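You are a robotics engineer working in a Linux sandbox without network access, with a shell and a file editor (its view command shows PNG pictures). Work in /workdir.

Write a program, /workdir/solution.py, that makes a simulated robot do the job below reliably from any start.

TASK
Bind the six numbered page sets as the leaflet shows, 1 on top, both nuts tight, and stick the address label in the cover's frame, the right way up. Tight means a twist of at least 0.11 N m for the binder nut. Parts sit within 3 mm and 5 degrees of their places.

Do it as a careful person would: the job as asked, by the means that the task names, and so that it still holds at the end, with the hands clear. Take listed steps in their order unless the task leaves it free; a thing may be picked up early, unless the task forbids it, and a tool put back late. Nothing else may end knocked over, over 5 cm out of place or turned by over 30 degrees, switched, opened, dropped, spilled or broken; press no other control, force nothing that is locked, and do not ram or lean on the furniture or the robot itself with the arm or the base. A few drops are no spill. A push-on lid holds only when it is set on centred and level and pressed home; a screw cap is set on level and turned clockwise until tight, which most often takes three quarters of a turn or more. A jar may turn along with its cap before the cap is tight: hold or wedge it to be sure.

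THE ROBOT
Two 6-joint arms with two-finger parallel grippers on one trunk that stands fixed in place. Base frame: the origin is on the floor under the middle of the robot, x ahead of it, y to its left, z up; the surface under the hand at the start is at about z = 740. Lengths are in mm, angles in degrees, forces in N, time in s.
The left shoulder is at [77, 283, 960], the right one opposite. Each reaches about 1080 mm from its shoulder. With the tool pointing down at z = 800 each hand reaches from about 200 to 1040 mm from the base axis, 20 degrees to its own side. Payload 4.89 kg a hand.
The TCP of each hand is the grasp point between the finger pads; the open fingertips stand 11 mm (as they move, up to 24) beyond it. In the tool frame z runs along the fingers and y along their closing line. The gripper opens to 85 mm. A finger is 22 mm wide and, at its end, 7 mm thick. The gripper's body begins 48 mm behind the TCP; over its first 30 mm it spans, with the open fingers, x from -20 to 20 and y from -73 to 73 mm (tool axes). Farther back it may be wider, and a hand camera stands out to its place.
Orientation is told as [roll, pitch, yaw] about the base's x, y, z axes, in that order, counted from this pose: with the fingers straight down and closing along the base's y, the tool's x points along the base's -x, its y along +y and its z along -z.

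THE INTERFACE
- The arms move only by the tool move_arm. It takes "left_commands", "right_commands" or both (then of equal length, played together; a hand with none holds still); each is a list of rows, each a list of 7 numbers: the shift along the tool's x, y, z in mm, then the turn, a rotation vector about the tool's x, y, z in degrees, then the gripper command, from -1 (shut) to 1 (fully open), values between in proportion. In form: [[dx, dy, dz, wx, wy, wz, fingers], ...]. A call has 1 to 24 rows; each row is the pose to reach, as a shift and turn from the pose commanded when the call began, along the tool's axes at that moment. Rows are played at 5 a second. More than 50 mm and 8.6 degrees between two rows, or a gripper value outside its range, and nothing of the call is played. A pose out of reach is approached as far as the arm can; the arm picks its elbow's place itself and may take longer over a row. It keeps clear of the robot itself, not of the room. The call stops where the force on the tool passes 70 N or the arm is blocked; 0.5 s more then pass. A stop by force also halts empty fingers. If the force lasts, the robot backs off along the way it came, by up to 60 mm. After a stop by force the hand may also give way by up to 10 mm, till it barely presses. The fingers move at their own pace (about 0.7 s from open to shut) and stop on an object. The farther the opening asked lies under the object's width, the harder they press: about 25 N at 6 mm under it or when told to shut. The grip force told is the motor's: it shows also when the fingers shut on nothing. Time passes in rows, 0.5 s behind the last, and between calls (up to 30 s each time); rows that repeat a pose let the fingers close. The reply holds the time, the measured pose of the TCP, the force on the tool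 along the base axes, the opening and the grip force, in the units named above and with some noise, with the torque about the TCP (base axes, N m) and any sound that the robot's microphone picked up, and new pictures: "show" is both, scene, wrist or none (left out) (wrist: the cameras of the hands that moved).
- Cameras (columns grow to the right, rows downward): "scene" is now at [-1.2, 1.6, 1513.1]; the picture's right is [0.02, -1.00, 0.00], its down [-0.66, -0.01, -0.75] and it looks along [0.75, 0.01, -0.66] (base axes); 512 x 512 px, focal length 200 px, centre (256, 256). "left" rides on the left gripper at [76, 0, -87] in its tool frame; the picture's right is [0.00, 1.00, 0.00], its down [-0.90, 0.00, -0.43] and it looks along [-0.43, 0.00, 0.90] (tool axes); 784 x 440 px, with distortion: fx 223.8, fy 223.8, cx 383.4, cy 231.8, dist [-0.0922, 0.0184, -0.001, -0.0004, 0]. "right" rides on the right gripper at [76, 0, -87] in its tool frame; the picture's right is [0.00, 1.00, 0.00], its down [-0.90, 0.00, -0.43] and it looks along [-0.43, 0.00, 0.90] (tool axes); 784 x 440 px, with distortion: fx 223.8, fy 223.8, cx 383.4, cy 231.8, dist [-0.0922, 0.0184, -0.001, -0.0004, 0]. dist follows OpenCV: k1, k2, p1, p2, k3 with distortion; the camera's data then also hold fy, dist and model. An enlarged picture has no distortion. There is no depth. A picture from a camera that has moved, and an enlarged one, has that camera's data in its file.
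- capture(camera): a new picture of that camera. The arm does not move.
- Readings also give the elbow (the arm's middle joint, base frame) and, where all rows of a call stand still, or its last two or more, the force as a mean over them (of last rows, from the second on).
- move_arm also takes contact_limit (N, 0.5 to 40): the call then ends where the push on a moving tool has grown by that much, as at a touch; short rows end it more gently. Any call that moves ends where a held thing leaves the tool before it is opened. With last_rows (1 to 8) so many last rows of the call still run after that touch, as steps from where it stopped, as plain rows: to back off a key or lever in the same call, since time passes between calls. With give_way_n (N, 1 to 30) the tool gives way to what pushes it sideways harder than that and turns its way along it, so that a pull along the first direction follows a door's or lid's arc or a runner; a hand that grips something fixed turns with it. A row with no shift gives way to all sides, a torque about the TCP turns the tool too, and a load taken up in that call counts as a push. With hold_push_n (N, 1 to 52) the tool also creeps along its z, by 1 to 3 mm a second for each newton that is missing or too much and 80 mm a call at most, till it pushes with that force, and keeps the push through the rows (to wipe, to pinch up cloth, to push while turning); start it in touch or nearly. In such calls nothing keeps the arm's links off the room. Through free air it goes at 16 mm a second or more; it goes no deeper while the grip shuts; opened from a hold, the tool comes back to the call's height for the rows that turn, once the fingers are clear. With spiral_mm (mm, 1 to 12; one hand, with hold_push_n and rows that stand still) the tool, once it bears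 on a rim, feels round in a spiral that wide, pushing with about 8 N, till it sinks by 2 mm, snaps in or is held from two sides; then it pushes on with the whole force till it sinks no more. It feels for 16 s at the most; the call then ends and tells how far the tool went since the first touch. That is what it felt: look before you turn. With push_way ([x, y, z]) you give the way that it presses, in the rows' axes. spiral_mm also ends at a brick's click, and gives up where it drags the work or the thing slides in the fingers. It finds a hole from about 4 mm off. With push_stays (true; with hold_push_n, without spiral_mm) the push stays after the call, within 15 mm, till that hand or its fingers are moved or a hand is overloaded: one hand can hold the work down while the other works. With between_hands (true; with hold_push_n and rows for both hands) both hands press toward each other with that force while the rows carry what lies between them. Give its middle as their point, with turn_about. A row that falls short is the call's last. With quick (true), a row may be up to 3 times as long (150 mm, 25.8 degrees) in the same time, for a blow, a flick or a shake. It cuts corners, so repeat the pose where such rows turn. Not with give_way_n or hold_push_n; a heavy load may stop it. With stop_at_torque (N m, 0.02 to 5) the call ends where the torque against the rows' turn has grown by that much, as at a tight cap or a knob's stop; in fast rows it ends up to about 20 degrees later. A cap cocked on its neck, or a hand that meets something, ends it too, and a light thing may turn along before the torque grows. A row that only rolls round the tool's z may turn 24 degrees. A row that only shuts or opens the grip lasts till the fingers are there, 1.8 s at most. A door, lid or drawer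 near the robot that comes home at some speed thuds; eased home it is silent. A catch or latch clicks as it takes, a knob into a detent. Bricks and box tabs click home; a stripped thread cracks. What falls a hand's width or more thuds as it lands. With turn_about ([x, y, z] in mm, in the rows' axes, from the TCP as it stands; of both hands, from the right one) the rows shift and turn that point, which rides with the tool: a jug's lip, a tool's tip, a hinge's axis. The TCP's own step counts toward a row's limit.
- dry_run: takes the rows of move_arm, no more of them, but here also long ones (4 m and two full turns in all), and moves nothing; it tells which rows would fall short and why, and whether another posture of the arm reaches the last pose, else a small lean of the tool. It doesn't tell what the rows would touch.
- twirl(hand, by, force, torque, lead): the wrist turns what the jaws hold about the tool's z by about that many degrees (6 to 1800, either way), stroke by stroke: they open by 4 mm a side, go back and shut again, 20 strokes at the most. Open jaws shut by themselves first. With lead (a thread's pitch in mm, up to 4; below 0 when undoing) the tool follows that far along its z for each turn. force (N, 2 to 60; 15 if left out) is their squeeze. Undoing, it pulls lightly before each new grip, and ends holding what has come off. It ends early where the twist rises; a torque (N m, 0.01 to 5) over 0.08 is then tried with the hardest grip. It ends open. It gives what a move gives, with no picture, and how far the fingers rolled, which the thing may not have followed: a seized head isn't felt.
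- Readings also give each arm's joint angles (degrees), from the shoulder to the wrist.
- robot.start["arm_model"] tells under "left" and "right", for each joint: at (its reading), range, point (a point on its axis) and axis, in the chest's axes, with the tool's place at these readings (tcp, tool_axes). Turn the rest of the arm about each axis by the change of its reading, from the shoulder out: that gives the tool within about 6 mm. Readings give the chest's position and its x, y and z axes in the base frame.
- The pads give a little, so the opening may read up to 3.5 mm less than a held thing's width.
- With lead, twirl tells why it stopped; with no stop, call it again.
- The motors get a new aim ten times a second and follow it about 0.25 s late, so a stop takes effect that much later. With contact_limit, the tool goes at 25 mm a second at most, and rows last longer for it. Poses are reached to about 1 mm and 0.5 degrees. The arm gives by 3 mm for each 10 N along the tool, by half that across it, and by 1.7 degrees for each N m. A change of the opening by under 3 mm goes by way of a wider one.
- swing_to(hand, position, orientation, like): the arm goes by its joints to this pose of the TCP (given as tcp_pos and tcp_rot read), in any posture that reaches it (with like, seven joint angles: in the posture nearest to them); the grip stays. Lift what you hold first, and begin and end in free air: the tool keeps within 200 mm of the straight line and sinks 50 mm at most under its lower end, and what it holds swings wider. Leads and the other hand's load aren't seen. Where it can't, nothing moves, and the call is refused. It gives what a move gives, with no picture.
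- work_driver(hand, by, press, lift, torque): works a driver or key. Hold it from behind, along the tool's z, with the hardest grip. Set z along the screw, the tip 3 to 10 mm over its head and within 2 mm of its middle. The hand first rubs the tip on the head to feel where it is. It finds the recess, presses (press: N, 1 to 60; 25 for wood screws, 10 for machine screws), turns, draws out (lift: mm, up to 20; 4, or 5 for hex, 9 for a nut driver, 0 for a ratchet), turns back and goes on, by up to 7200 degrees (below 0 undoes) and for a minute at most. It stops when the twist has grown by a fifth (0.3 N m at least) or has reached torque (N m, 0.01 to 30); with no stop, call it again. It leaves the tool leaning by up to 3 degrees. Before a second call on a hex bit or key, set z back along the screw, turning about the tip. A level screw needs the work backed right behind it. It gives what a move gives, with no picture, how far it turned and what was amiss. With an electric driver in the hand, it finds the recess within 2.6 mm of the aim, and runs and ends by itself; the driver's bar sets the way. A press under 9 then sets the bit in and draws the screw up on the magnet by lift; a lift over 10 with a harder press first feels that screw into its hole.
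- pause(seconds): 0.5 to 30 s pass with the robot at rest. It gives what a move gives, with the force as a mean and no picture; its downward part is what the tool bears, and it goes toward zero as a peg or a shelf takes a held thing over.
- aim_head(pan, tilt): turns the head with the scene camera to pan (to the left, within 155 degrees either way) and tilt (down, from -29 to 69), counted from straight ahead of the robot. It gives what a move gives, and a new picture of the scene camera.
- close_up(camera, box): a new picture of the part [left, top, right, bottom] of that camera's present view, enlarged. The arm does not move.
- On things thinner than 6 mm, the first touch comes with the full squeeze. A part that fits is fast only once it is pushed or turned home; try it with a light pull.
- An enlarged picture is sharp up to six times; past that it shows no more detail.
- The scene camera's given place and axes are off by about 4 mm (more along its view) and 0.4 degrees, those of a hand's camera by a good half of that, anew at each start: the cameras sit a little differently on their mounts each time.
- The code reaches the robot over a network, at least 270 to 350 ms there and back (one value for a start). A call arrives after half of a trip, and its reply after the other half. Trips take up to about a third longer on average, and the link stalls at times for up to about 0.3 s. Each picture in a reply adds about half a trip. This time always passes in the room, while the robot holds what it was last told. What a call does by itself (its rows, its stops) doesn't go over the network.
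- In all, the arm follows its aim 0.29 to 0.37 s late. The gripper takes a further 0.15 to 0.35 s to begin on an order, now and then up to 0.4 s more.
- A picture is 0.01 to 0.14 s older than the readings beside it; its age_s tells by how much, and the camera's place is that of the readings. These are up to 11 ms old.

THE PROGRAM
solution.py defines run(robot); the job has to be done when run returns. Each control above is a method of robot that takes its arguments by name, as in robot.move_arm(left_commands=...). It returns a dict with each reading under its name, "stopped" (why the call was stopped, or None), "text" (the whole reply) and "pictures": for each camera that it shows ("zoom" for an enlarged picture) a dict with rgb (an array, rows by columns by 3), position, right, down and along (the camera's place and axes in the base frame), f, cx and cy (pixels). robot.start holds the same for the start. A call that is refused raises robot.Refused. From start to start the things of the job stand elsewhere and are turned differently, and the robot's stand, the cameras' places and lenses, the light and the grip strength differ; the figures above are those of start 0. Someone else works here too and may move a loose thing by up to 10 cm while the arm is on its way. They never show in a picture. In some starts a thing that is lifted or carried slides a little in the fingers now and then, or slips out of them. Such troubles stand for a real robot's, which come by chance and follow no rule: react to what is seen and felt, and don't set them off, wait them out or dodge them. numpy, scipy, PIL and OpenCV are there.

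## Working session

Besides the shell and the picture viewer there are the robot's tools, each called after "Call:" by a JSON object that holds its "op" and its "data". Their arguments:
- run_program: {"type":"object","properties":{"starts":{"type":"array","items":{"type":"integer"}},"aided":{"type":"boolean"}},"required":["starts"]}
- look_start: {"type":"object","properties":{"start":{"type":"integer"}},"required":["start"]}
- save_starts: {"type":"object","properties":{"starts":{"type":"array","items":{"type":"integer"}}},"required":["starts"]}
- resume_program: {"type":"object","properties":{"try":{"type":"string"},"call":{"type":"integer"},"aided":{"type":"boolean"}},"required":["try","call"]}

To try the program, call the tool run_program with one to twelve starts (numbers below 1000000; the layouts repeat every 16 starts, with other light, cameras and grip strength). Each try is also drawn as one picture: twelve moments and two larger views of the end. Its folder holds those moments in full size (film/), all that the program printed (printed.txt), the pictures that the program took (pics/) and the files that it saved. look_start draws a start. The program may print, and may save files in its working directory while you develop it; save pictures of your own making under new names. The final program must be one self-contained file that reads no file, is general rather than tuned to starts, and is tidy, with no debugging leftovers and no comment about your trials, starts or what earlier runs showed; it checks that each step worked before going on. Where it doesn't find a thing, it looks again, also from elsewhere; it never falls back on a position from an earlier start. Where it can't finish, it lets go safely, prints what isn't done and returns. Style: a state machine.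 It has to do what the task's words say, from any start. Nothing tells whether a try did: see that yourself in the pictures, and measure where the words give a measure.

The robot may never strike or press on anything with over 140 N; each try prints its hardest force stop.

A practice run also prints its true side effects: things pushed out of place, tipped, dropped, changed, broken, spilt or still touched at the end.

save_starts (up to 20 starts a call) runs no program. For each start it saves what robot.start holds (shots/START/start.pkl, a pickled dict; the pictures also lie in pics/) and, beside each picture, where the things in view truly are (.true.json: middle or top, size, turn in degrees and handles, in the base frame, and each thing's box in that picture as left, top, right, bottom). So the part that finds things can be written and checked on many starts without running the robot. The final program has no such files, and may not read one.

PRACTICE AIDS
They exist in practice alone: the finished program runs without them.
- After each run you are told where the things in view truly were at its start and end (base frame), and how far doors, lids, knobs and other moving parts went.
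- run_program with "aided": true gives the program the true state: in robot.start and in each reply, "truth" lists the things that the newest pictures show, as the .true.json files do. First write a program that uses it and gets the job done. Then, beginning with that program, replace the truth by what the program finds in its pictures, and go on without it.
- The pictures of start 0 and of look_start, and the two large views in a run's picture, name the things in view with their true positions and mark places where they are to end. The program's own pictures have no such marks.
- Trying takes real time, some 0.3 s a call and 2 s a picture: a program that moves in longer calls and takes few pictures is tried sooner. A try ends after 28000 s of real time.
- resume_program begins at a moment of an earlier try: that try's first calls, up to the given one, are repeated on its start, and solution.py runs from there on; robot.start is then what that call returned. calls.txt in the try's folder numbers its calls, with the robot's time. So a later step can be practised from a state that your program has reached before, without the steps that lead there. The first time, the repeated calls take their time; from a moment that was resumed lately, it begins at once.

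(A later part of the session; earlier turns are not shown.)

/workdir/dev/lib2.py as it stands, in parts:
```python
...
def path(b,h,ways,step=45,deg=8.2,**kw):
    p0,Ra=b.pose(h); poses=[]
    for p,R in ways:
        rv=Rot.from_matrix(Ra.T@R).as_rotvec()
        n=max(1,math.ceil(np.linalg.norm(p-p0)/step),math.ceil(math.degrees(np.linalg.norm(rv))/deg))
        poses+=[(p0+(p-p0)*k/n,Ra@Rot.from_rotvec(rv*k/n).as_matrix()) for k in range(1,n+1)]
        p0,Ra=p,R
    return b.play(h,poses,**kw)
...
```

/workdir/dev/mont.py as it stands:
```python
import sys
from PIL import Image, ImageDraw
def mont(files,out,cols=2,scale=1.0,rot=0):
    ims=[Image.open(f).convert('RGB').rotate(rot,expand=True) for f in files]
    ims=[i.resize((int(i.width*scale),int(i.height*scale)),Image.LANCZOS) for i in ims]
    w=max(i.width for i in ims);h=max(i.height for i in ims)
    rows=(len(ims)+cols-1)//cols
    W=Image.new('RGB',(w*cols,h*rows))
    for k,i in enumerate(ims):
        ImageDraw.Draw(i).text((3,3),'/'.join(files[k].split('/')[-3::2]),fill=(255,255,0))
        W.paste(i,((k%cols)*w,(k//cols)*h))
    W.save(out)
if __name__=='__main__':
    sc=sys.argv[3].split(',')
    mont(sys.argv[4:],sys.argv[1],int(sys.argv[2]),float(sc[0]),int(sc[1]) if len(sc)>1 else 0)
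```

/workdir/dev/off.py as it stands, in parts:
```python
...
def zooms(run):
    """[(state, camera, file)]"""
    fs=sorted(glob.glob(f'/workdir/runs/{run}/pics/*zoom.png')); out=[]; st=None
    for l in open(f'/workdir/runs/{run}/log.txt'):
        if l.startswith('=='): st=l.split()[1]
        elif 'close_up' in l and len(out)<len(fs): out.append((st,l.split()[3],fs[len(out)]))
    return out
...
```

Call:
{"op": "run_program", "data": {"starts": [250,251,252,255,257,261], "aided": true}}

```text
start 250: the program ran to its end; ended at 1016 s after 552 calls; force stops 0; side effects: none; picture: runs/057_start250/film.png
truly, at the start (base frame, mm): red page set middle [755.0, 90.0, 839.0], turned -90.0 degrees; orange page set middle [857.0, 90.0, 851.0], turned -90.0 degrees; yellow page set middle [687.0, 90.0, 831.0], turned -90.0 degrees; green page set middle [823.0, 90.0, 847.0], turned -90.0 degrees; blue page set middle [721.0, 90.0, 835.0], turned -90.0 degrees; purple page set middle [789.0, 90.0, 843.0], turned -90.0 degrees; front cover middle [891.0, 90.0, 846.0], turned -90.0 degrees; address label middle [743.0, -595.0, 815.0], turned -75.0 degrees; clamp bar middle [931.0, -78.0, 744.0], turned 104.0 degrees; binder nut middle [843.0, -450.0, 746.0], turned -95.0 degrees; binder nut middle [765.0, -377.0, 746.0], turned 75.0 degrees; post binder middle [810.0, -200.0, 818.0], turned -90.0 degrees; label feeder middle [790.0, -582.0, 777.0], turned -75.0 degrees
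truly, at the end (base frame, mm): red page set middle [800.0, -199.0, 816.0], turned -89.0 degrees; orange page set middle [800.0, -199.0, 814.0], turned -89.0 degrees; yellow page set middle [799.0, -200.0, 811.0], turned -89.0 degrees; green page set middle [800.0, -201.0, 809.0], turned -89.0 degrees; blue page set middle [799.0, -201.0, 807.0], turned -89.0 degrees; purple page set middle [800.0, -201.0, 804.0], turned -89.0 degrees; front cover middle [809.0, -199.0, 818.0], turned -89.0 degrees; address label middle [743.0, -595.0, 815.0], turned -75.0 degrees; clamp bar middle [870.0, -198.0, 824.0], turned 91.0 degrees; binder nut middle [843.0, -450.0, 746.0], turned -95.0 degrees; binder nut middle [839.0, -257.0, 826.0], turned 80.0 degrees
set_bar: stopped in row 2 (right hand): the held thing left the tool; the commanded pose is now the measured one
The part has slipped out of the fingers.
set_nut: dropped
pick_nut: the nut has been moved
pick_nut: the nut has been moved
pick_nut: the nut has been moved
pick_nut: the nut has been moved
pick_nut: the nut has been moved
pick_nut: the nut has been moved
pick_nut: the nut has been moved
pick_nut: the nut has been moved
pick_nut: the nut has been moved
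pick_nut: the nut has been moved
pick_nut: the nut has been moved
pick_nut: the nut has been moved
pick_nut: the nut has been moved
Not done: nut, nut, label

start 251: the program ran to its end; ended at 461 s after 260 calls; force stops 0; side effects: none; picture: runs/057_start251/film.png
truly, at the start (base frame, mm): red page set middle [805.0, 240.0, 839.0], turned -90.0 degrees; orange page set middle [907.0, 240.0, 851.0], turned -90.0 degrees; yellow page set middle [737.0, 240.0, 831.0], turned -90.0 degrees; green page set middle [873.0, 240.0, 847.0], turned -90.0 degrees; blue page set middle [771.0, 240.0, 835.0], turned -90.0 degrees; purple page set middle [839.0, 240.0, 843.0], turned -90.0 degrees; front cover middle [941.0, 240.0, 846.0], turned -90.0 degrees; address label middle [751.0, -423.0, 815.0], turned -68.0 degrees; clamp bar middle [940.0, -258.0, 744.0], turned -20.0 degrees; binder nut middle [722.0, -149.0, 746.0], turned -34.0 degrees; binder nut middle [788.0, -271.0, 746.0], turned 89.0 degrees; post binder middle [860.0, -50.0, 818.0], turned -90.0 degrees
truly, at the end (base frame, mm): red page set middle [849.0, -50.0, 816.0], turned -90.0 degrees; orange page set middle [850.0, -50.0, 814.0], turned -90.0 degrees; yellow page set middle [849.0, -51.0, 811.0], turned -90.0 degrees; green page set middle [849.0, -51.0, 809.0], turned -90.0 degrees; blue page set middle [849.0, -51.0, 807.0], turned -90.0 degrees; purple page set middle [849.0, -51.0, 804.0], turned -90.0 degrees; front cover middle [857.0, -50.0, 818.0], turned -90.0 degrees; address label middle [751.0, -423.0, 815.0], turned -68.0 degrees; clamp bar middle [861.0, -125.0, 824.0], turned 91.0 degrees; binder nut middle [722.0, -149.0, 746.0], turned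 -34.0 degrees; binder nut middle [788.0, -271.0, 746.0], turned 89.0 degrees
set_bar: the bar's holes are not in sight
set_bar: the bar's holes are not in sight
set_bar: the bar's holes are not in sight
set_bar: the bar's holes are not in sight
set_bar: the bar's holes are not in sight
set_bar: the bar's holes are not in sight
set_bar: the bar's holes are not in sight
set_bar: the bar's holes are not in sight
set_bar: the bar's holes are not in sight
set_bar: the bar's holes are not in sight
set_bar: the bar's holes are not in sight
set_bar: the bar's holes are not in sight
set_bar: the bar's holes are not in sight
set_bar: the bar's holes are not in sight
Not done: clamp bar, nut, nut, label

start 252: the program ran to its end; ended at 1099 s after 572 calls; force stops 0; side effects: none; picture: runs/057_start252/film.png
truly, at the start (base frame, mm): red page set middle [755.0, 340.0, 839.0], turned -90.0 degrees; orange page set middle [857.0, 340.0, 851.0], turned -90.0 degrees; yellow page set middle [687.0, 340.0, 831.0], turned -90.0 degrees; green page set middle [823.0, 340.0, 847.0], turned -90.0 degrees; blue page set middle [721.0, 340.0, 835.0], turned -90.0 degrees; purple page set middle [789.0, 340.0, 843.0], turned -90.0 degrees; front cover middle [891.0, 340.0, 846.0], turned -90.0 degrees; address label middle [876.0, -253.0, 815.0], turned -89.0 degrees; clamp bar middle [752.0, -115.0, 744.0], turned 1.0 degrees; binder nut middle [832.0, -223.0, 746.0], turned 29.0 degrees; binder nut middle [715.0, -287.0, 746.0], turned 124.0 degrees; post binder middle [810.0, 50.0, 818.0], turned -90.0 degrees
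truly, at the end (base frame, mm): red page set middle [802.0, 48.0, 816.0], turned -90.0 degrees; orange page set middle [802.0, 48.0, 814.0], turned -90.0 degrees; yellow page set middle [802.0, 48.0, 811.0], turned -90.0 degrees; green page set middle [802.0, 49.0, 809.0], turned -90.0 degrees; blue page set middle [802.0, 48.0, 807.0], turned -90.0 degrees; purple page set middle [802.0, 48.0, 804.0], turned -90.0 degrees; front cover middle [810.0, 48.0, 818.0], turned -90.0 degrees; address label middle [876.0, -253.0, 815.0], turned -89.0 degrees; clamp bar middle [872.0, 48.0, 824.0], turned 90.0 degrees; binder nut middle [873.0, 88.0, 839.0], turned 55.0 degrees; binder nut middle [873.0, 8.0, 839.0], turned 139.0 degrees; post binder middle [811.0, 48.0, 818.0], turned -90.0 degrees; leaflet middle [1054.0, 141.0, 873.0], turned -90.0 degrees; label feeder middle [925.0, -252.0, 777.0], turned -89.0 degrees
set_nut: dropped
set_nut: dropped
set_nut: dropped
set_nut: dropped
set_nut: forced
set_nut: the nut sits badly in the fingers
set_nut: the nut has slid in the fingers
set_nut: the nut has slid in the fingers
set_nut: forced
set_nut: forced bad
set_nut: the nut sits badly in the fingers
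Not done: label

start 255: the program ran to its end; ended at 738 s after 407 calls; force stops 0; side effects: none; picture: runs/057_start255/film.png
truly, at the start (base frame, mm): red page set middle [755.0, 190.0, 839.0], turned -90.0 degrees; orange page set middle [857.0, 190.0, 851.0], turned -90.0 degrees; yellow page set middle [687.0, 190.0, 831.0], turned -90.0 degrees; green page set middle [823.0, 190.0, 847.0], turned -90.0 degrees; blue page set middle [721.0, 190.0, 835.0], turned -90.0 degrees; purple page set middle [789.0, 190.0, 843.0], turned -90.0 degrees; front cover middle [891.0, 190.0, 846.0], turned -90.0 degrees; address label middle [846.0, -418.0, 815.0], turned -75.0 degrees; clamp bar middle [707.0, -574.0, 744.0], turned -107.0 degrees; binder nut middle [771.0, -440.0, 746.0], turned -177.0 degrees; binder nut middle [771.0, -379.0, 746.0], turned 120.0 degrees; post binder middle [810.0, -100.0, 818.0], turned -90.0 degrees
truly, at the end (base frame, mm): red page set middle [800.0, -101.0, 819.0], turned -86.0 degrees; orange page set middle [800.0, -101.0, 816.0], turned -86.0 degrees; yellow page set middle [800.0, -100.0, 814.0], turned -86.0 degrees; green page set middle [800.0, -100.0, 811.0], turned -86.0 degrees; blue page set middle [800.0, -100.0, 809.0], turned -86.0 degrees; purple page set middle [800.0, -100.0, 807.0], turned -86.0 degrees; front cover middle [809.0, -101.0, 821.0], turned -86.0 degrees; address label middle [846.0, -418.0, 815.0], turned -75.0 degrees; clamp bar middle [870.0, -95.0, 830.0], turned -86.0 degrees; binder nut middle [873.0, -136.0, 845.0], turned -138.0 degrees; binder nut middle [771.0, -379.0, 746.0], turned 120.0 degrees
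set_nut: dropped
set_nut: dropped
set_nut: dropped
set_nut: dropped
set_nut: forced
set_nut: the part in hand met something
set_nut: the part in hand met something
set_nut: the part in hand met something
set_nut: the part in hand met something
set_nut: the part in hand met something
set_nut: the part in hand met something
set_nut: the part in hand met something
set_nut: the part in hand met something
set_nut: the part in hand met something
Not done: nut, nut, label

start 257: the program ran to its end; ended at 1160 s after 573 calls; force stops 0; side effects: none; picture: runs/057_start257/film.png
truly, at the start (base frame, mm): red page set middle [805.0, 390.0, 839.0], turned -90.0 degrees; orange page set middle [907.0, 390.0, 851.0], turned -90.0 degrees; yellow page set middle [737.0, 390.0, 831.0], turned -90.0 degrees; green page set middle [873.0, 390.0, 847.0], turned -90.0 degrees; blue page set middle [771.0, 390.0, 835.0], turned -90.0 degrees; purple page set middle [839.0, 390.0, 843.0], turned -90.0 degrees; front cover middle [941.0, 390.0, 846.0], turned -90.0 degrees; address label middle [835.0, -320.0, 815.0], turned -69.0 degrees; clamp bar middle [1001.0, 57.0, 744.0], turned 109.0 degrees; binder nut middle [751.0, -171.0, 746.0], turned -49.0 degrees; binder nut middle [740.0, -16.0, 746.0], turned -126.0 degrees; post binder middle [860.0, 100.0, 818.0], turned -90.0 degrees
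truly, at the end (base frame, mm): red page set middle [851.0, 99.0, 816.0], turned -90.0 degrees; orange page set middle [851.0, 99.0, 814.0], turned -90.0 degrees; yellow page set middle [851.0, 98.0, 811.0], turned -89.0 degrees; green page set middle [851.0, 98.0, 809.0], turned -89.0 degrees; blue page set middle [851.0, 98.0, 807.0], turned -89.0 degrees; purple page set middle [852.0, 98.0, 804.0], turned -90.0 degrees; front cover middle [860.0, 98.0, 818.0], turned -90.0 degrees; address label middle [835.0, -320.0, 815.0], turned -69.0 degrees; clamp bar middle [922.0, 99.0, 824.0], turned 91.0 degrees; binder nut middle [922.0, 59.0, 839.0], turned -1.0 degrees; binder nut middle [922.0, 139.0, 839.0], turned -176.0 degrees; post binder middle [860.0, 98.0, 818.0], turned -90.0 degrees; leaflet middle [1165.0, 25.0, 873.0], turned -88.0 degrees; label feeder middle [881.0, -302.0, 777.0], turned -69.0 degrees
set_nut: dropped
set_nut: dropped
set_nut: dropped
set_nut: dropped
pick_nut: the nut has been moved
set_nut: forced
set_nut: forced
set_nut: forced bad
set_nut: the nut sits badly in the fingers
Not done: label

start 261: the program ran to its end; ended at 1016 s after 567 calls; force stops 0; side effects: none; picture: runs/057_start261/film.png
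truly, at the start (base frame, mm): red page set middle [755.0, 290.0, 839.0], turned -90.0 degrees; orange page set middle [857.0, 290.0, 851.0], turned -90.0 degrees; yellow page set middle [687.0, 290.0, 831.0], turned -90.0 degrees; green page set middle [823.0, 290.0, 847.0], turned -90.0 degrees; blue page set middle [721.0, 290.0, 835.0], turned -90.0 degrees; purple page set middle [789.0, 290.0, 843.0], turned -90.0 degrees; front cover middle [891.0, 290.0, 846.0], turned -90.0 degrees; address label middle [889.0, -350.0, 815.0], turned -112.0 degrees; clamp bar middle [840.0, -222.0, 744.0], turned -5.0 degrees; binder nut middle [714.0, -103.0, 746.0], turned -109.0 degrees; binder nut middle [653.0, -236.0, 746.0], turned 125.0 degrees; post binder middle [810.0, 0.0, 818.0], turned -90.0 degrees
truly, at the end (base frame, mm): red page set middle [802.0, -1.0, 816.0], turned -90.0 degrees; orange page set middle [803.0, -1.0, 814.0], turned -90.0 degrees; yellow page set middle [803.0, -1.0, 811.0], turned -90.0 degrees; green page set middle [803.0, -1.0, 809.0], turned -90.0 degrees; blue page set middle [802.0, -1.0, 807.0], turned -91.0 degrees; purple page set middle [802.0, -1.0, 804.0], turned -91.0 degrees; front cover middle [812.0, -1.0, 818.0], turned -90.0 degrees; address label middle [889.0, -350.0, 815.0], turned -112.0 degrees; clamp bar middle [873.0, -1.0, 824.0], turned 90.0 degrees; binder nut middle [873.0, -42.0, 839.0], turned -88.0 degrees; binder nut middle [873.0, 38.0, 839.0], turned 141.0 degrees; post binder middle [811.0, -2.0, 818.0], turned -90.0 degrees; leaflet middle [1137.0, 75.0, 873.0], turned -71.0 degrees; label feeder middle [934.0, -369.0, 777.0], turned -112.0 degrees
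set_nut: dropped
set_nut: dropped
set_nut: dropped
set_nut: dropped
set_nut: the nut has slid in the fingers
set_nut: forced
set_nut: the nut has slid in the fingers
set_nut: forced
set_nut: forced bad
set_nut: the nut sits badly in the fingers
set_nut: the nut has slid in the fingers
Not done: label
```

```bash
cd /workdir; cp dev/final_052.py solution.py; awk '/== pick_bar/{f=1} f' runs/057_start251/log.txt | grep -v "T [a-z]* page\|T front\|T address\|T post\|T leaf\|T label\|T binder" | cut -c1-190 | head -50; cd dev; cat > /tmp/a.py <<'E'
import sys; sys.path.insert(0,'/workdir/dev')
from off import *
from mont import mont
z=[q for q in zooms('057_start251') if q[0] in('pick_bar','set_bar') and q[1]!='scene']
z2=[q for q in zooms('056_start251') if q[0] in('set_bar',) and q[1]!='scene']
mont([q[2] for q in z[1:4]]+[z2[0][2]],'/tmp/m.png',2,0.8)
E
timeout 100 python3 /tmp/a.py
```

```text
== pick_bar after call 151
152 295.8 l 14 [560.7, 419.5, 1220.6] [-0.2, 0.0, 0.1] F [-0.1, -0.5, -0.1] T [0.0, 0.01, -0.02] w 10.0 0.0 
153 300.1 r 16 [559.4, -419.9, 1219.2] [0.1, -0.3, 0.0] F [-0.3, 0.3, -1.0] T [0.05, 0.0, -0.02] w 85.3 0.1 
154 300.1 close_up scene
155 300.1 close_up scene
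156 300.1 close_up scene
157 300.1 close_up scene
   # candidate 0.801 [ 755.32 -422.13  816.  ] 24.0
158 300.1 close_up scene
159 300.1 close_up scene
160 300.1 close_up scene
161 300.1 close_up scene
   # candidate 1.952 [ 943.04 -258.18  746.3 ] -21.0
162 309.5 r 18 [888.3, -265.5, 855.2] [14.2, 22.9, -136.7] F [-0.3, 0.6, 0.2] T [-0.02, -0.01, -0.01] w 85.3 0.0 
163 310.8 pause 
164 310.8 close_up right [888.3, -265.6, 855.0] [14.2, 23.0, -136.5]
   # clamp bar 1.963 [ 939.88 -258.04  747.  ]
165 317.2 r 24 [903.1, -254.7, 895.0] [-22.6, -10.7, 57.1] F [-0.1, -0.2, -0.3] T [0.01, 0.01, 0.02] w 30.4 0.0 
166 320.8 r 13 [911.8, -248.4, 918.0] [0.1, 25.1, 160.1] F [0.2, 0.2, 1.0] T [0.0, -0.01, 0.02] w 30.4 0.0 
167 322.5 r 4 [912.4, -248.2, 823.2] [0.1, 25.0, 160.5] F [0.7, -0.2, -0.1] T [-0.03, 0.0, 0.02] w 30.4 0.1 
168 323.8 pause 
169 323.8 close_up right [912.4, -248.2, 822.4] [0.1, 25.0, 160.5]
   # clamp bar 1.895 [ 939.01 -257.64  747.  ]
170 325.6 r 1 [928.5, -254.3, 785.9] [0.1, 24.9, 160.4] F [-0.5, 0.2, 0.8] T [0.03, 0.04, -0.01] w 30.4 0.1 
      T clamp bar (899.0, -245.0, 745.0) -20.0 0 [740.0, 749.0]
171 327.5 r 5 [936.2, -257.7, 767.5] [0.1, 25.0, 160.5] F [0.4, -0.4, 0.2] T [-0.03, 0.03, 0.03] w 30.4 0.2 
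      T clamp bar (869.0, -236.0, 744.0) -20.0 0 [740.0, 749.0]
172 329.2 r 2 [936.1, -257.6, 767.6] [0.1, 25.0, 160.0] F [-0.3, 0.5, -0.1] T [0.0, -0.02, -0.01] w 17.8 33.5 
      T clamp bar (870.0, -235.0, 745.0) -19.0 0 [740.0, 749.0]
173 331.6 r 7 [911.4, -248.8, 917.7] [0.1, 25.0, 160.0] F [-0.4, 0.2, -1.2] T [-0.02, -0.04, -0.02] w 17.8 33.6 
      T clamp bar (845.0, -226.0, 895.0) -19.0 0 [890.0, 899.0]
== set_bar after call 173
174 337.4 r 24 [873.4, -103.3, 925.4] [18.2, 2.2, -27.0] F [0.2, -0.8, -0.1] T [0.03, 0.04, -0.04] w 17.8 33.6 
      T clamp bar (939.0, -138.0, 931.0) 146.0 29 [897.0, 966.0]
175 340.0 r 8 [860.6, -54.3, 928.3] [0.0, 25.0, -89.7] F [-0.1, 0.7, -0.1] T [0.02, 0.04, 0.01] w 17.8 33.9 
      T clamp bar (862.0, -125.0, 905.0) 91.0 0 [900.0, 910.0]
176 341.4 r 2 [860.8, -54.6, 872.7] [0.1, 25.1, -90.1] F [0.0, 0.4, -0.3] T [0.0, 0.0, 0.01] w 17.8 33.5 
      T clamp bar (862.0, -125.0, 849.0) 91.0 0 [844.0, 854.0]
177 342.7 pause 
178 342.7 close_up right [860.7, -54.5, 872.7] [0.0, 25.1, -90.1]
!! SETBACK set_bar the bar's holes are not in sight
== recover after call 178
179 345.0 pause 
180 347.0 r 5 [860.3, -54.4, 898.2] [0.0, 25.1, -90.1] F [0.5, 0.1, -0.6] T [0.02, -0.02, -0.01] w 17.8 34.4 
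      T clamp bar (861.0, -125.0, 875.0) 91.0 0 [870.0, 879.0]
== set_bar after call 180
181 348.2 r 1 [860.3, -54.3, 927.5] [0.0, 25.1, -90.1] F [-1.1, -0.5, 0.1] T [0.0, -0.01, 0.01] w 17.8 34.0 
      T clamp bar (862.0, -125.0, 904.0) 91.0 0 [899.0, 909.0]
182 349.7 r 2 [859.5, -54.8, 873.4] [0.1, 25.1, -89.6] F [0.3, -0.2, 0.2] T [0.08, -0.03, 0.0] w 17.8 34.1 
      T clamp bar (861.0, -125.0, 850.0) 91.0 0 [845.0, 855.0]
```

View /tmp/m.png

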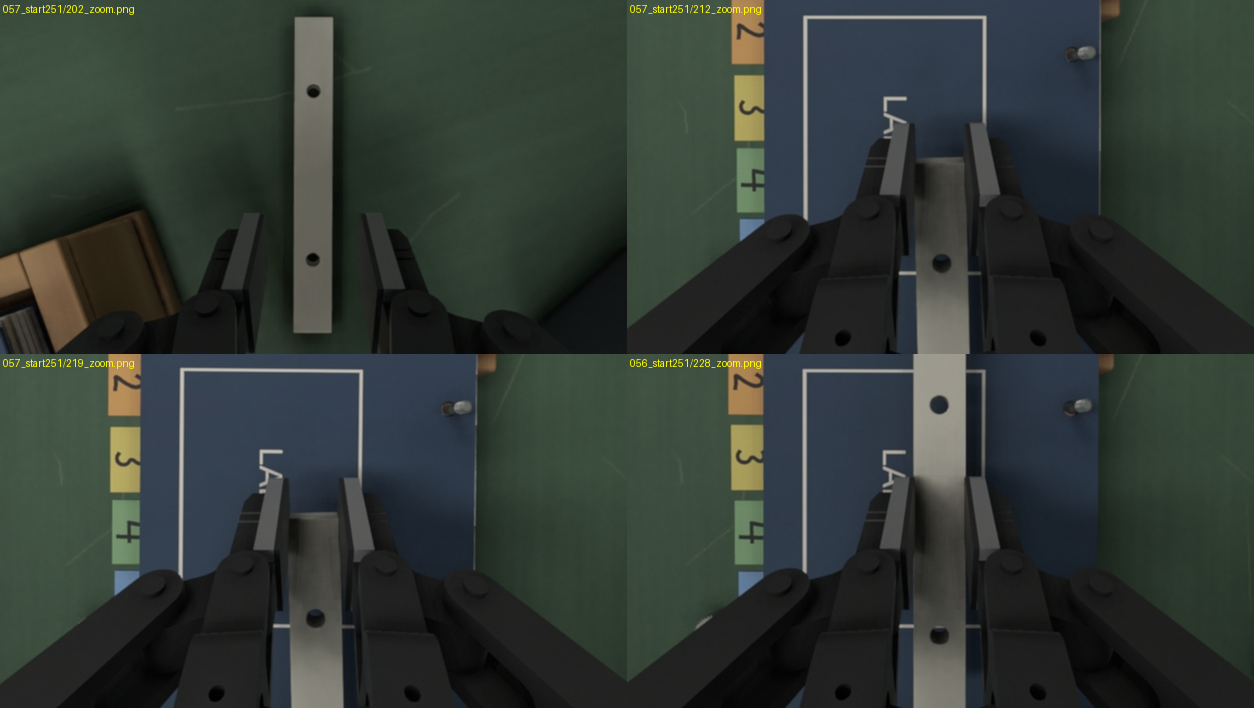

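```bash
cd /workdir; awk '/DROPPED/{f=1} f' runs/057_start250/log.txt | grep -E "#|!!|T binder" | cut -c1-150 | head -16; echo; for s in 252 261; do grep -E "nut in hand|sunk|!!|# settled|DROPPED" runs/057_start$s/log.txt | awk '/DROPPED/{n++} n>=4' | uniq | cut -c1-120; echo; done
```

```text
   # DROPPED [ 831.92 -255.62  859.67]
   # nut on post 0.437 0.399 [-5.34  6.08  0.  ] [-6.96 -2.91  0.  ]
   # tip 1.52 [-0.07  0.01  0.  ]
   # candidate 0.814 [ 744.3  -597.43  816.  ] 15.0
   # on cover 1.526 [ 838.55 -257.64  828.4 ]
   # nut 1.535 [ 838.42 -257.08  830.3 ]
   # nut scores 0.469 0.925 1.251
   # found 0 [ 839.53 -257.07  832.3 ] 0.787
   # nut 0.912 [ 836.06 -260.63  830.3 ]
!! SETBACK pick_nut the nut has been moved
   # nut on post 0.43 0.383 [-5.47  6.39  0.  ] [-6.82 -2.55  0.  ]
   # tip 1.652 [-0.05  0.31  0.  ]
   # candidate 0.813 [ 744.27 -597.4   816.  ] 15.0
   # on cover 1.498 [ 839.12 -258.26  828.4 ]
   # nut 1.539 [ 838.83 -257.34  830.3 ]
   # nut scores 0.469 0.919 1.251

   # DROPPED [845.45  37.41 857.33]
   # nut in hand 0.896 [-0.58 -0.16  0.5 ]
   # settled [-0.36 -0.41  0.5 ]
   # nut in hand 0.877 [ 0.15  0.29 -0.3 ]
   # settled [-0.25 -0.04 -0.2 ]
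   # sunk 3.298 [-0.28  0.09 -0.3 ]
   # nut in hand 0.882 [ 0.13  0.27 -0.3 ]
!! SETBACK set_nut forced
   # nut in hand 0.908 [-0.53 -0.04  0.1 ]
   # settled [-0.01 -0.02  0.  ]
   # nut in hand 0.855 [ 4.07  2.72 -4.9 ]
!! SETBACK set_nut the nut sits badly in the fingers
   # nut in hand 0.874 [ 0.07 -0.05  0.2 ]
   # settled [ 0.24 -0.28  0.4 ]
   # nut in hand 0.841 [ 2.91  1.54 -2.8 ]
   # settled [-0.02 -0.27 -0.  ]
   # sunk 0.3 [ 0.12 -0.13  2.7 ]
   # sunk 8.092 [ 3.31  1.48 -5.09]
   # nut in hand 0.88 [ 3.21  1.92 -2.8 ]
!! SETBACK set_nut the nut has slid in the fingers
   # nut in hand 0.9 [0.43 0.4  0.  ]
   # settled [-0.42 -0.06 -0.6 ]
   # nut in hand 0.888 [-1.37 -0.62  1.9 ]
   # settled [-0.08 -0.5   0.4 ]
   # sunk 2.7 [-0.3  -0.14  0.3 ]
   # nut in hand 0.888 [ 0.62  0.49 -0.1 ]
!! SETBACK set_nut the nut has slid in the fingers
   # nut in hand 0.919 [0.24 0.25 0.3 ]
   # settled [-0.44  0.12 -0.3 ]
   # nut in hand 0.863 [-1.16 -0.54  1.8 ]
   # settled [-0.34 -0.39 -0.3 ]
   # sunk 3.598 [-0.39  0.17 -0.6 ]
   # nut in hand 0.876 [-1.17 -0.56  1.8 ]
!! SETBACK set_nut forced
   # nut in hand 0.912 [0.07 0.18 0.4 ]
   # settled [-0.16  0.48 -0.11]
   # nut in hand 0.876 [-1.25 -0.57  1.79]
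   # settled [-0.05  0.44 -0.4 ]
   # sunk 3.203 [-0.53 -0.48 -0.2 ]
   # nut in hand 0.874 [-1.18 -0.54  1.79]
!! SETBACK set_nut forced bad
   # nut in hand 0.918 [6.73 0.12 0.5 ]
!! SETBACK set_nut the nut sits badly in the fingers
   # nut in hand 0.899 [ 0.19  0.26 -0.4 ]
   # settled [ 0.2  -0.43  0.31]
   # nut in hand 0.88 [ 0.    0.16 -0.2 ]
   # settled [-0.06 -0.06  0.09]
   # sunk 3.293 [-0.42  0.12 -0.29]
   # nut in hand 0.871 [-0.09  0.12 -0.2 ]
   # nut in hand 0.916 [0.1  0.17 0.2 ]
   # settled [ 0.16 -0.06  0.1 ]
   # nut in hand 0.933 [ 0.67  0.14 -0.1 ]
   # settled [-0.31 -0.43  0.  ]
   # sunk 1.01 [-0.05  0.05  1.99]
   # sunk 3.528 [-1.5  -0.17 -0.53]
   # nut in hand 0.922 [ 0.47  0.11 -0.1 ]

   # DROPPED [828.8  -60.18 846.15]
   # nut in hand 0.767 [-0.82 -0.33 -0.  ]
   # settled [ 0.44 -0.11  0.19]
   # nut in hand 0.744 [-0.9  -0.37  0.1 ]
   # settled [0.13 0.46 0.  ]
   # sunk 2.206 [ 0.47 -0.16  0.79]
   # nut in hand 0.793 [ 0.31  0.2  -1.6 ]
!! SETBACK set_nut the nut has slid in the fingers
   # nut in hand 0.743 [-1.1  -0.44  0.4 ]
   # settled [-0.05  0.22 -0.7 ]
   # nut in hand 0.763 [-0.75 -0.27 -0.1 ]
   # settled [0.   0.03 0.5 ]
   # sunk 3.297 [ 0.68 -0.19 -0.3 ]
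   # nut in hand 0.756 [-0.69 -0.31 -0.1 ]
!! SETBACK set_nut forced
   # nut in hand 0.725 [-0.7  -0.27 -0.4 ]
   # settled [ 0.45 -0.25 -0.3 ]
   # nut in hand 0.763 [ 2.02  1.06 -4.3 ]
   # settled [-0.28  0.11 -0.41]
   # sunk 0.195 [0.28 0.29 2.81]
   # sunk 8.03 [ 2.34 -0.69 -5.03]
   # nut in hand 0.786 [ 2.4   1.26 -4.3 ]
!! SETBACK set_nut the nut has slid in the fingers
   # nut in hand 0.721 [-0.79 -0.23 -0.1 ]
   # settled [ 0.14 -0.38 -0.2 ]
   # nut in hand 0.685 [-1.14 -0.42  0.4 ]
   # settled [ 0.17  0.11 -0.01]
   # sunk -0.107 [-0.59  0.13  3.11]
   # sunk 3.584 [ 0.37  0.52 -0.58]
   # nut in hand 0.741 [-0.49 -0.2   0.4 ]
!! SETBACK set_nut forced
   # nut in hand 0.733 [-0.52 -0.15  0.2 ]
   # settled [ 0.11 -0.04 -0.  ]
   # nut in hand 0.689 [-1.   -0.41  0.9 ]
   # settled [ 0.31  0.34 -0.  ]
   # sunk 0.099 [-0.33 -0.7   2.9 ]
   # sunk 3.488 [ 1.93 -1.89 -0.49]
   # nut in hand 0.754 [-0.69 -0.27  0.9 ]
!! SETBACK set_nut forced bad
   # nut in hand 0.754 [ 7.28  0.37 -0.9 ]
!! SETBACK set_nut the nut sits badly in the fingers
   # nut in hand 0.778 [-0.34 -0.12 -0.1 ]
   # settled [-0.66 -0.41  0.7 ]
   # nut in hand 0.773 [-0.41 -0.15  0.  ]
   # settled [-0.26  0.41  0.5 ]
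   # sunk 3.299 [-0.47  0.08 -0.3 ]
   # nut in hand 0.771 [-0.41 -0.16  0.  ]
   # nut in hand 0.882 [-1.15 -0.32  0.5 ]
   # settled [-0.4  -0.26  0.4 ]
   # nut in hand 0.896 [-0.42 -0.11 -0.2 ]
   # settled [-0.09  0.01 -0.09]
   # sunk 2.008 [-0.67 -0.29  0.99]
   # nut in hand 0.913 [ 0.95  0.34 -1.61]
!! SETBACK set_nut the nut has slid in the fingers
   # nut in hand 0.88 [-1.37 -0.34  0.6 ]
   # settled [-0.35  0.02 -0.7 ]
   # nut in hand 0.889 [-0.63 -0.12 -0.1 ]
   # settled [-0.48 -0.19 -0.  ]
   # sunk 4.901 [-0.46  0.27 -1.9 ]
   # nut in hand 0.909 [ 0.23  0.12 -0.1 ]
```

```bash
cd /workdir; awk '/DROPPED/{n++} n>=4' runs/057_start255/log.txt | awk '/== set_nut/{f=1} f' | grep -v "T [a-z]* page\|T front\|T address\|T leaf\|T label\|T clamp\|pause\|close_up" | cut -c1-170 | head -48
```

```text
== set_nut after call 326
327 612.9 r 3 [868.4, -135.5, 913.9] [0.0, 0.1, 19.4] F [-0.4, 0.1, 0.5] T [0.02, 0.01, 0.01] w 23.6 27.5 
      T binder nut (869.0, -135.0, 895.0) -125.0 0 [888.0, 901.0]
328 614.1 r 1 [867.3, -135.6, 877.8] [0.0, 0.1, 19.4] F [-0.5, -0.2, -1.0] T [-0.04, 0.0, -0.02] w 23.6 27.7 
      T binder nut (868.0, -136.0, 859.0) -125.0 0 [852.0, 866.0]
   # nut in hand 0.79 [-0.24 -0.14  0.  ]
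331 617.4 r 2 [867.9, -132.0, 869.4] [0.0, 0.1, 19.4] F [0.2, 0.9, -0.3] T [-0.02, 0.01, -0.06] w 23.6 27.8 
      T binder nut (868.0, -132.0, 850.0) -125.0 0 [844.0, 857.0]
   # settled [-0.35 -0.14  0.2 ]
332 619.6 r 8 [867.7, -131.9, 861.7] [0.0, 0.1, 19.4] F [-0.6, -0.1, 0.5] T [-0.01, -0.01, 0.01] w 23.6 27.8 stopped in row 6 (right hand): the force on the tool changed 
      T binder nut (868.0, -132.0, 843.0) -125.0 0 [836.0, 849.0]
   # nut in hand 0.787 [-0.18 -0.11 -0.1 ]
335 622.7 r 1 [869.5, -136.0, 870.7] [0.0, 0.1, 19.4] F [-0.4, -0.5, -0.2] T [0.0, 0.03, 0.01] w 23.6 28.1 
      T binder nut (870.0, -136.0, 852.0) -125.0 0 [845.0, 858.0]
336 624.1 r 2 [869.2, -135.9, 865.7] [0.0, 0.1, 19.4] F [-0.8, 0.2, 0.9] T [-0.02, 0.0, -0.01] w 23.6 28.0 
      T binder nut (870.0, -136.0, 847.0) -125.0 0 [840.0, 853.0]
   # settled [-0.38 -0.04 -0.  ]
337 625.8 r 6 [869.2, -136.0, 861.6] [0.0, 0.1, 19.4] F [0.9, -0.6, 0.9] T [-0.02, 0.03, -0.01] w 23.6 28.2 stopped in row 4 (right hand): the force on the tool changed b
      T binder nut (870.0, -136.0, 843.0) -125.0 0 [836.0, 849.0]
   # sunk 0.1 [ 0.38 -0.06  2.9 ]
338 636.6 r 3 [869.3, -141.8, 857.1] [0.2, -0.2, 19.5] F [-1.6, -0.4, 1.0] T [0.0, -0.04, 0.0] w 22.5 27.8 stopped in row 3 (right hand): it sank and bears again, or is h
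      T binder nut (869.0, -142.0, 839.0) -136.0 0 [833.0, 846.0]
      T post binder (807.0, -102.0, 818.0) -90.0 0 [800.0, 836.0]
   # 1181.3]
right joints allow a turn about the tool's z of: [180.0, -160.0]
the right tool went since the first touch: [0.1, -5.9, -4.6]
chest position: [0.0, 0.1, 959.9]
chest axes: [[1.0, -0.0001, 0.0001], [0.0001, 1.0, 0.0], [-0.0001, 0.0, 1.0]]
head pan, tilt: [-0.1, 42.1]
stopped in row 3 (right hand): it sank and bears again, or is held from two sides; the commanded pose is now the measured one
   # sunk 4.601 [ 0.58 -5.73 -1.6 ]
   # nut in hand 0.77 [ 0.08  0.04 -0.1 ]
!! SETBACK set_nut forced
== recover after call 340
      T binder nut (870.0, -142.0, 839.0) -136.0 0 [833.0, 846.0]
      T post binder (808.0, -102.0, 818.0) -90.0 0 [800.0, 836.0]
342 642.3 r 5 [870.8, -141.7, 881.6] [0.0, -0.3, 19.4] F [-0.4, -0.3, -4.5] T [-0.16, -0.18, -0.02] w 22.5 27.9 
      T binder nut (871.0, -142.0, 864.0) -138.0 14 [854.0, 874.0]
      T post binder (816.0, -102.0, 829.0) -90.0 14 [792.0, 866.0]
== set_nut after call 342
343 643.5 r 1 [870.2, -136.9, 912.9] [0.1, -0.2, 19.3] F [0.0, 0.3, -5.4] T [-0.14, -0.16, -0.08] w 22.9 27.7 
      T binder nut (870.0, -137.0, 895.0) -138.0 27 [882.0, 908.0]
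      T post binder (821.0, -99.0, 850.0) -85.0 27 [795.0, 904.0]
344 644.8 r 1 [869.6, -136.5, 879.4] [0.1, 0.0, 19.4] F [1.3, 1.2, -1.9] T [-0.18, 0.06, -0.11] w 22.9 27.4 
      T binder nut (870.0, -137.0, 861.0) -137.0 13 [851.0, 871.0]
      T post binder (812.0, -100.0, 826.0) -87.0 13 [790.0, 862.0]
      T binder nut (870.0, -137.0, 860.0) -137.0 13 [850.0, 870.0]
   # nut in hand 0.583 [-2.37 -0.48  0.9 ]
```

```bash
cd /workdir; grep -n "def gauge_nut" -A16 dev/src_052/d_job.py; grep -n "def set_nut" -A22 dev/src_052/d_job.py; grep -h "# nut in hand\|# gauge" runs/05[01]_*/log.txt runs/04[89]_*/log.txt | cut -c1-70 | paste - - - | head -30; cd dev; cat > /tmp/a.py <<'E'
import sys; sys.path.insert(0,'/workdir/dev')
from off import *
from mont import mont
z=[q for q in zooms('057_start250') if q[0] in('pick_nut',) and q[1]!='scene']
z2=[q for q in zooms('057_start250') if q[0] in('check_post',) and q[1]!='scene']
mont([q[2] for q in z[3:6]]+[z2[1][2]],'/tmp/m.png',2,0.7)
E
timeout 100 python3 /tmp/a.py
```

```text
616:    def gauge_nut(self):
617-        """Touch the cover with the nut, to learn how deep it sits in the fingers. Returns the grip."""
618-        rig = self.rig
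619-        hand, grip, _, heading = self.grasp
620-        ways = corridor(hand, self.seat(BINDER_NUT, heading).at_height(COVER_TOP).moved(-45 * X) @ grip)
621-        rig.travel(hand, ways[3], spheres_at(grip.inverse(), BINDER_NUT))
622-        rig.move(hand, ways[2], ways[1], ways[0].moved(10 * Z))
623-        if rig.lower(hand, 18, 3, step=2) is None:
624-            raise Setback("the nut does not meet the cover")
625-        NOTE("gauge", rig.pose(hand).p[2] - ways[0].p[2])
626-        grip = grip.moved((rig.pose(hand).p[2] - ways[0].p[2]) * Z)
627-        rig.move(hand, ways[0].moved(34 * Z))
628-        return grip
629-
630-    def set_nut(self):
631-        rig = self.rig
632-        hand, _, _, heading = self.grasp
630:    def set_nut(self):
631-        rig = self.rig
632-        hand, _, _, heading = self.grasp
633-        grip = self.gauge_nut()
634-        rig.move(hand, (self.seat(BINDER_NUT, heading) @ grip).moved(20 * Z))
635-        top = rig.pose(hand) @ grip.inverse() @ level(z=NUT_THICK)
636-        hole = find(rig.look(hand, top.p, 25), NUT_HOLE, top, 8)[0]
637-        NOTE("nut in hand", hole.score, top.inverse().at(*hole.pose.p))
638-        if hole.score < 0.3:
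639-            raise Setback("the nut's hole is not in sight")
640-        self.grasp = self.grasp._replace(grip=grip.moved(-top.inverse().at(*hole.pose.p)))
641-        self.set_on(BINDER_NUT, self.seat(BINDER_NUT, heading), POST_TOP - NUT_START)
642-        self.follow_nut(hand, NUT_START)
643-        side = self.side()
644-        self.loose = [side, -side, side] if self.turned else [side]     # tightening one nut eases the other
645-        self.turned[side] = 0.0
646-        return self.turn_nut
647-
648-    def follow_nut(self, hand, height):
649-        """See that the nut sits on its post at this height, and where the post now is."""
650-        top = self.seat(BINDER_NUT, 0).at_height(height + NUT_THICK)
651-        hole = find(self.rig.look(hand, top.p, 25), NUT_HOLE, top, 6)[0]
652-        NOTE("nut on post", hole.score, hole.pose.p - top.p)
   # gauge 0.1	   # nut in hand 0.739 [0.78 0.79 0.  ]	   # gauge -0.2
   # nut in hand 0.907 [0.02 0.54 0.  ]	   # gauge -0.246	   # nut in hand 0.896 [-1.39 -1.16  0.  ]
   # gauge -0.209	   # nut in hand 0.882 [0.5  0.28 0.  ]	   # gauge -0.3
   # nut in hand 0.911 [ 0.54 -1.46  0.  ]	   # gauge 0.014	   # nut in hand 0.93 [0.06 0.5  0.  ]
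   # gauge -0.306	   # nut in hand 0.861 [-0.44 -1.29  0.  ]	   # gauge -0.1
   # nut in hand 0.771 [ 0.11 -0.23  0.  ]	   # gauge 0.003	   # nut in hand 0.638 [-0.46 -1.03  0.  ]
   # gauge -0.2	   # nut in hand 0.729 [0.09 0.35 0.  ]	   # gauge -0.3
   # nut in hand 0.791 [-0.42 -0.57 -0.  ]	   # gauge 0.088	   # nut in hand 0.892 [-0.23 -0.01  0.  ]
   # gauge -0.3	   # nut in hand 0.699 [-1.11  0.13  0.  ]	   # gauge -0.3
   # nut in hand 0.77 [-0.41  0.31  0.  ]	   # gauge -0.5	   # nut in hand 0.919 [-0.05 -0.02  0.  ]
   # gauge -0.0	   # nut in hand 0.86 [-1.31 -0.39  0.  ]	   # gauge -0.3
   # nut in hand 0.886 [ 0.4  -0.14  0.  ]	   # gauge -0.205	   # nut in hand 0.877 [-1.71 -0.69  0.  ]
   # gauge -0.1	   # nut in hand 0.818 [ 0.85 -0.32  0.  ]	   # gauge -0.101
   # nut in hand 0.898 [-0.78  0.2   0.  ]	   # gauge -0.2	   # nut in hand 0.921 [-1.69 -0.45  0.  ]
   # gauge 0.102	   # nut in hand 0.899 [-2.83  2.54  0.  ]	   # gauge -0.1
   # nut in hand 0.899 [-1.13 -0.    0.  ]	   # gauge -0.195	   # nut in hand 0.87 [-0.5  -1.78  0.  ]
   # gauge 0.0	   # nut in hand 0.9 [-0.63 -0.29 -0.  ]	   # gauge -0.405
   # nut in hand 0.363 [ 0.31  0.45 -0.  ]	   # gauge -0.1	   # nut in hand 0.837 [ 0.59 -0.79  0.  ]
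   # gauge -0.2	   # nut in hand 0.858 [-1.99  0.12  0.  ]	   # gauge -0.2
   # nut in hand 0.758 [-0.69  0.02  0.  ]	   # gauge -0.3	   # nut in hand 0.779 [-0.18  0.35  0.  ]
   # gauge -0.297	   # nut in hand 0.902 [-0.34 -0.12 -0.  ]	   # gauge -0.3
   # nut in hand 0.888 [-1.8  -1.72  0.  ]	   # gauge -0.003	   # nut in hand 0.883 [-0.21  0.1  -0.  ]
   # gauge -0.1	   # nut in hand 0.913 [ 1.58 -0.01  0.  ]	   # gauge -0.3
   # nut in hand 0.774 [-0.67 -0.48  0.  ]	   # gauge -0.0	   # nut in hand 0.914 [-0.28 -1.05  0.  ]
   # gauge -0.1	   # nut in hand 0.779 [-0.34 -0.24  0.  ]	   # gauge -1.603
   # nut in hand 0.856 [-1.91 -0.85  0.  ]	   # gauge -0.1	   # nut in hand 0.746 [-0.24  0.09  0.  ]
   # gauge -0.6	   # nut in hand 0.751 [-1.17  0.12  0.  ]	   # gauge -0.2
   # nut in hand 0.803 [1.42 0.09 0.  ]	   # gauge -0.297	   # nut in hand 0.916 [0.01 0.03 0.  ]
   # gauge -0.395	   # nut in hand 0.886 [-1.51 -1.32  0.  ]	   # gauge -0.3
   # nut in hand 0.777 [ 0.89 -0.45  0.  ]	   # gauge -0.106	   # nut in hand 0.903 [-0.45  0.26  0.  ]
```

View /tmp/m.png

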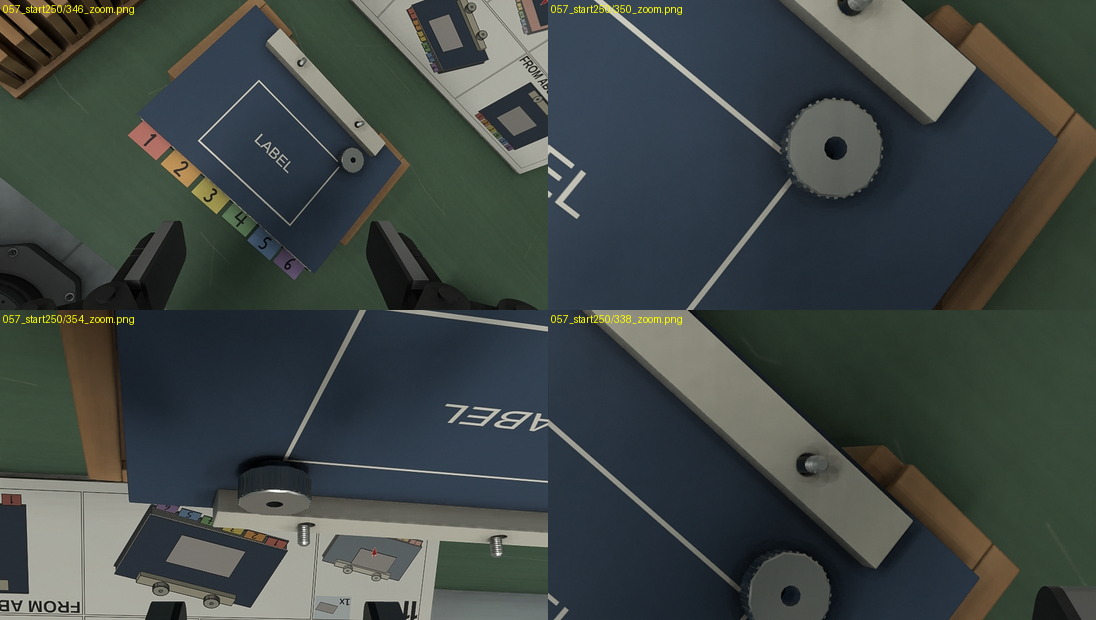

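```bash
cd /workdir; grep -h -A1 "# nut on post" runs/05[67]_*/log.txt | grep -v "^--" | grep "#" | awk '/nut on post/{printf "\n%s %s", $5,$6} /tip/{printf " tip %s",$3}' | sort -n | awk 'NR%4==0 || $1>0.5' | paste - - - -; grep -h -A1 "# nut on post" runs/05[67]_*/log.txt | grep "# tip" | awk '{print $3}' | sort -n | head -8 | xargs
```

```text
0.328 0.362 tip 2.157	0.332 0.366 tip 2.486	0.335 0.351 tip 2.149	0.337 0.348 tip 2.398
0.34 0.322 tip 2.207	0.341 0.371 tip 2.199	0.343 0.363 tip 2.071	0.346 0.344 tip 2.111
0.347 0.328 tip 2.085	0.349 0.332 tip 2.156	0.349 0.38 tip 2.104	0.351 0.329 tip 1.829
0.352 0.346 tip 2.202	0.353 0.317 tip 1.931	0.355 0.318 tip 1.828	0.356 0.37 tip 2.149
0.358 0.343 tip 1.886	0.359 0.338 tip 1.96	0.361 0.32 tip 1.865	0.362 0.352 tip 1.987
0.364 0.337 tip 2.145	0.366 0.304 tip 1.69	0.367 0.337 tip 2.094	0.368 0.358 tip 1.917
0.37 0.375 tip 2.073	0.374 0.347 tip 1.974	0.378 0.395 tip 2.241	0.382 0.372 tip 1.882
0.384 0.381 tip 2.141	0.389 0.382 tip 2.221	0.393 0.38 tip 2.295	0.405 0.365 tip 2.069
0.41 0.376 tip 2.083	0.412 0.425 tip 1.486	0.416 0.377 tip 1.999	0.422 0.402 tip 1.945
0.429 0.391 tip 1.661	0.44 0.412 tip 1.501	1.431 0.937	1.431 0.937
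1.445 0.948	1.472 0.939	1.515 0.938	1.593 0.933
1.474 1.479 1.486 1.499 1.501 1.518 1.518 1.52
```

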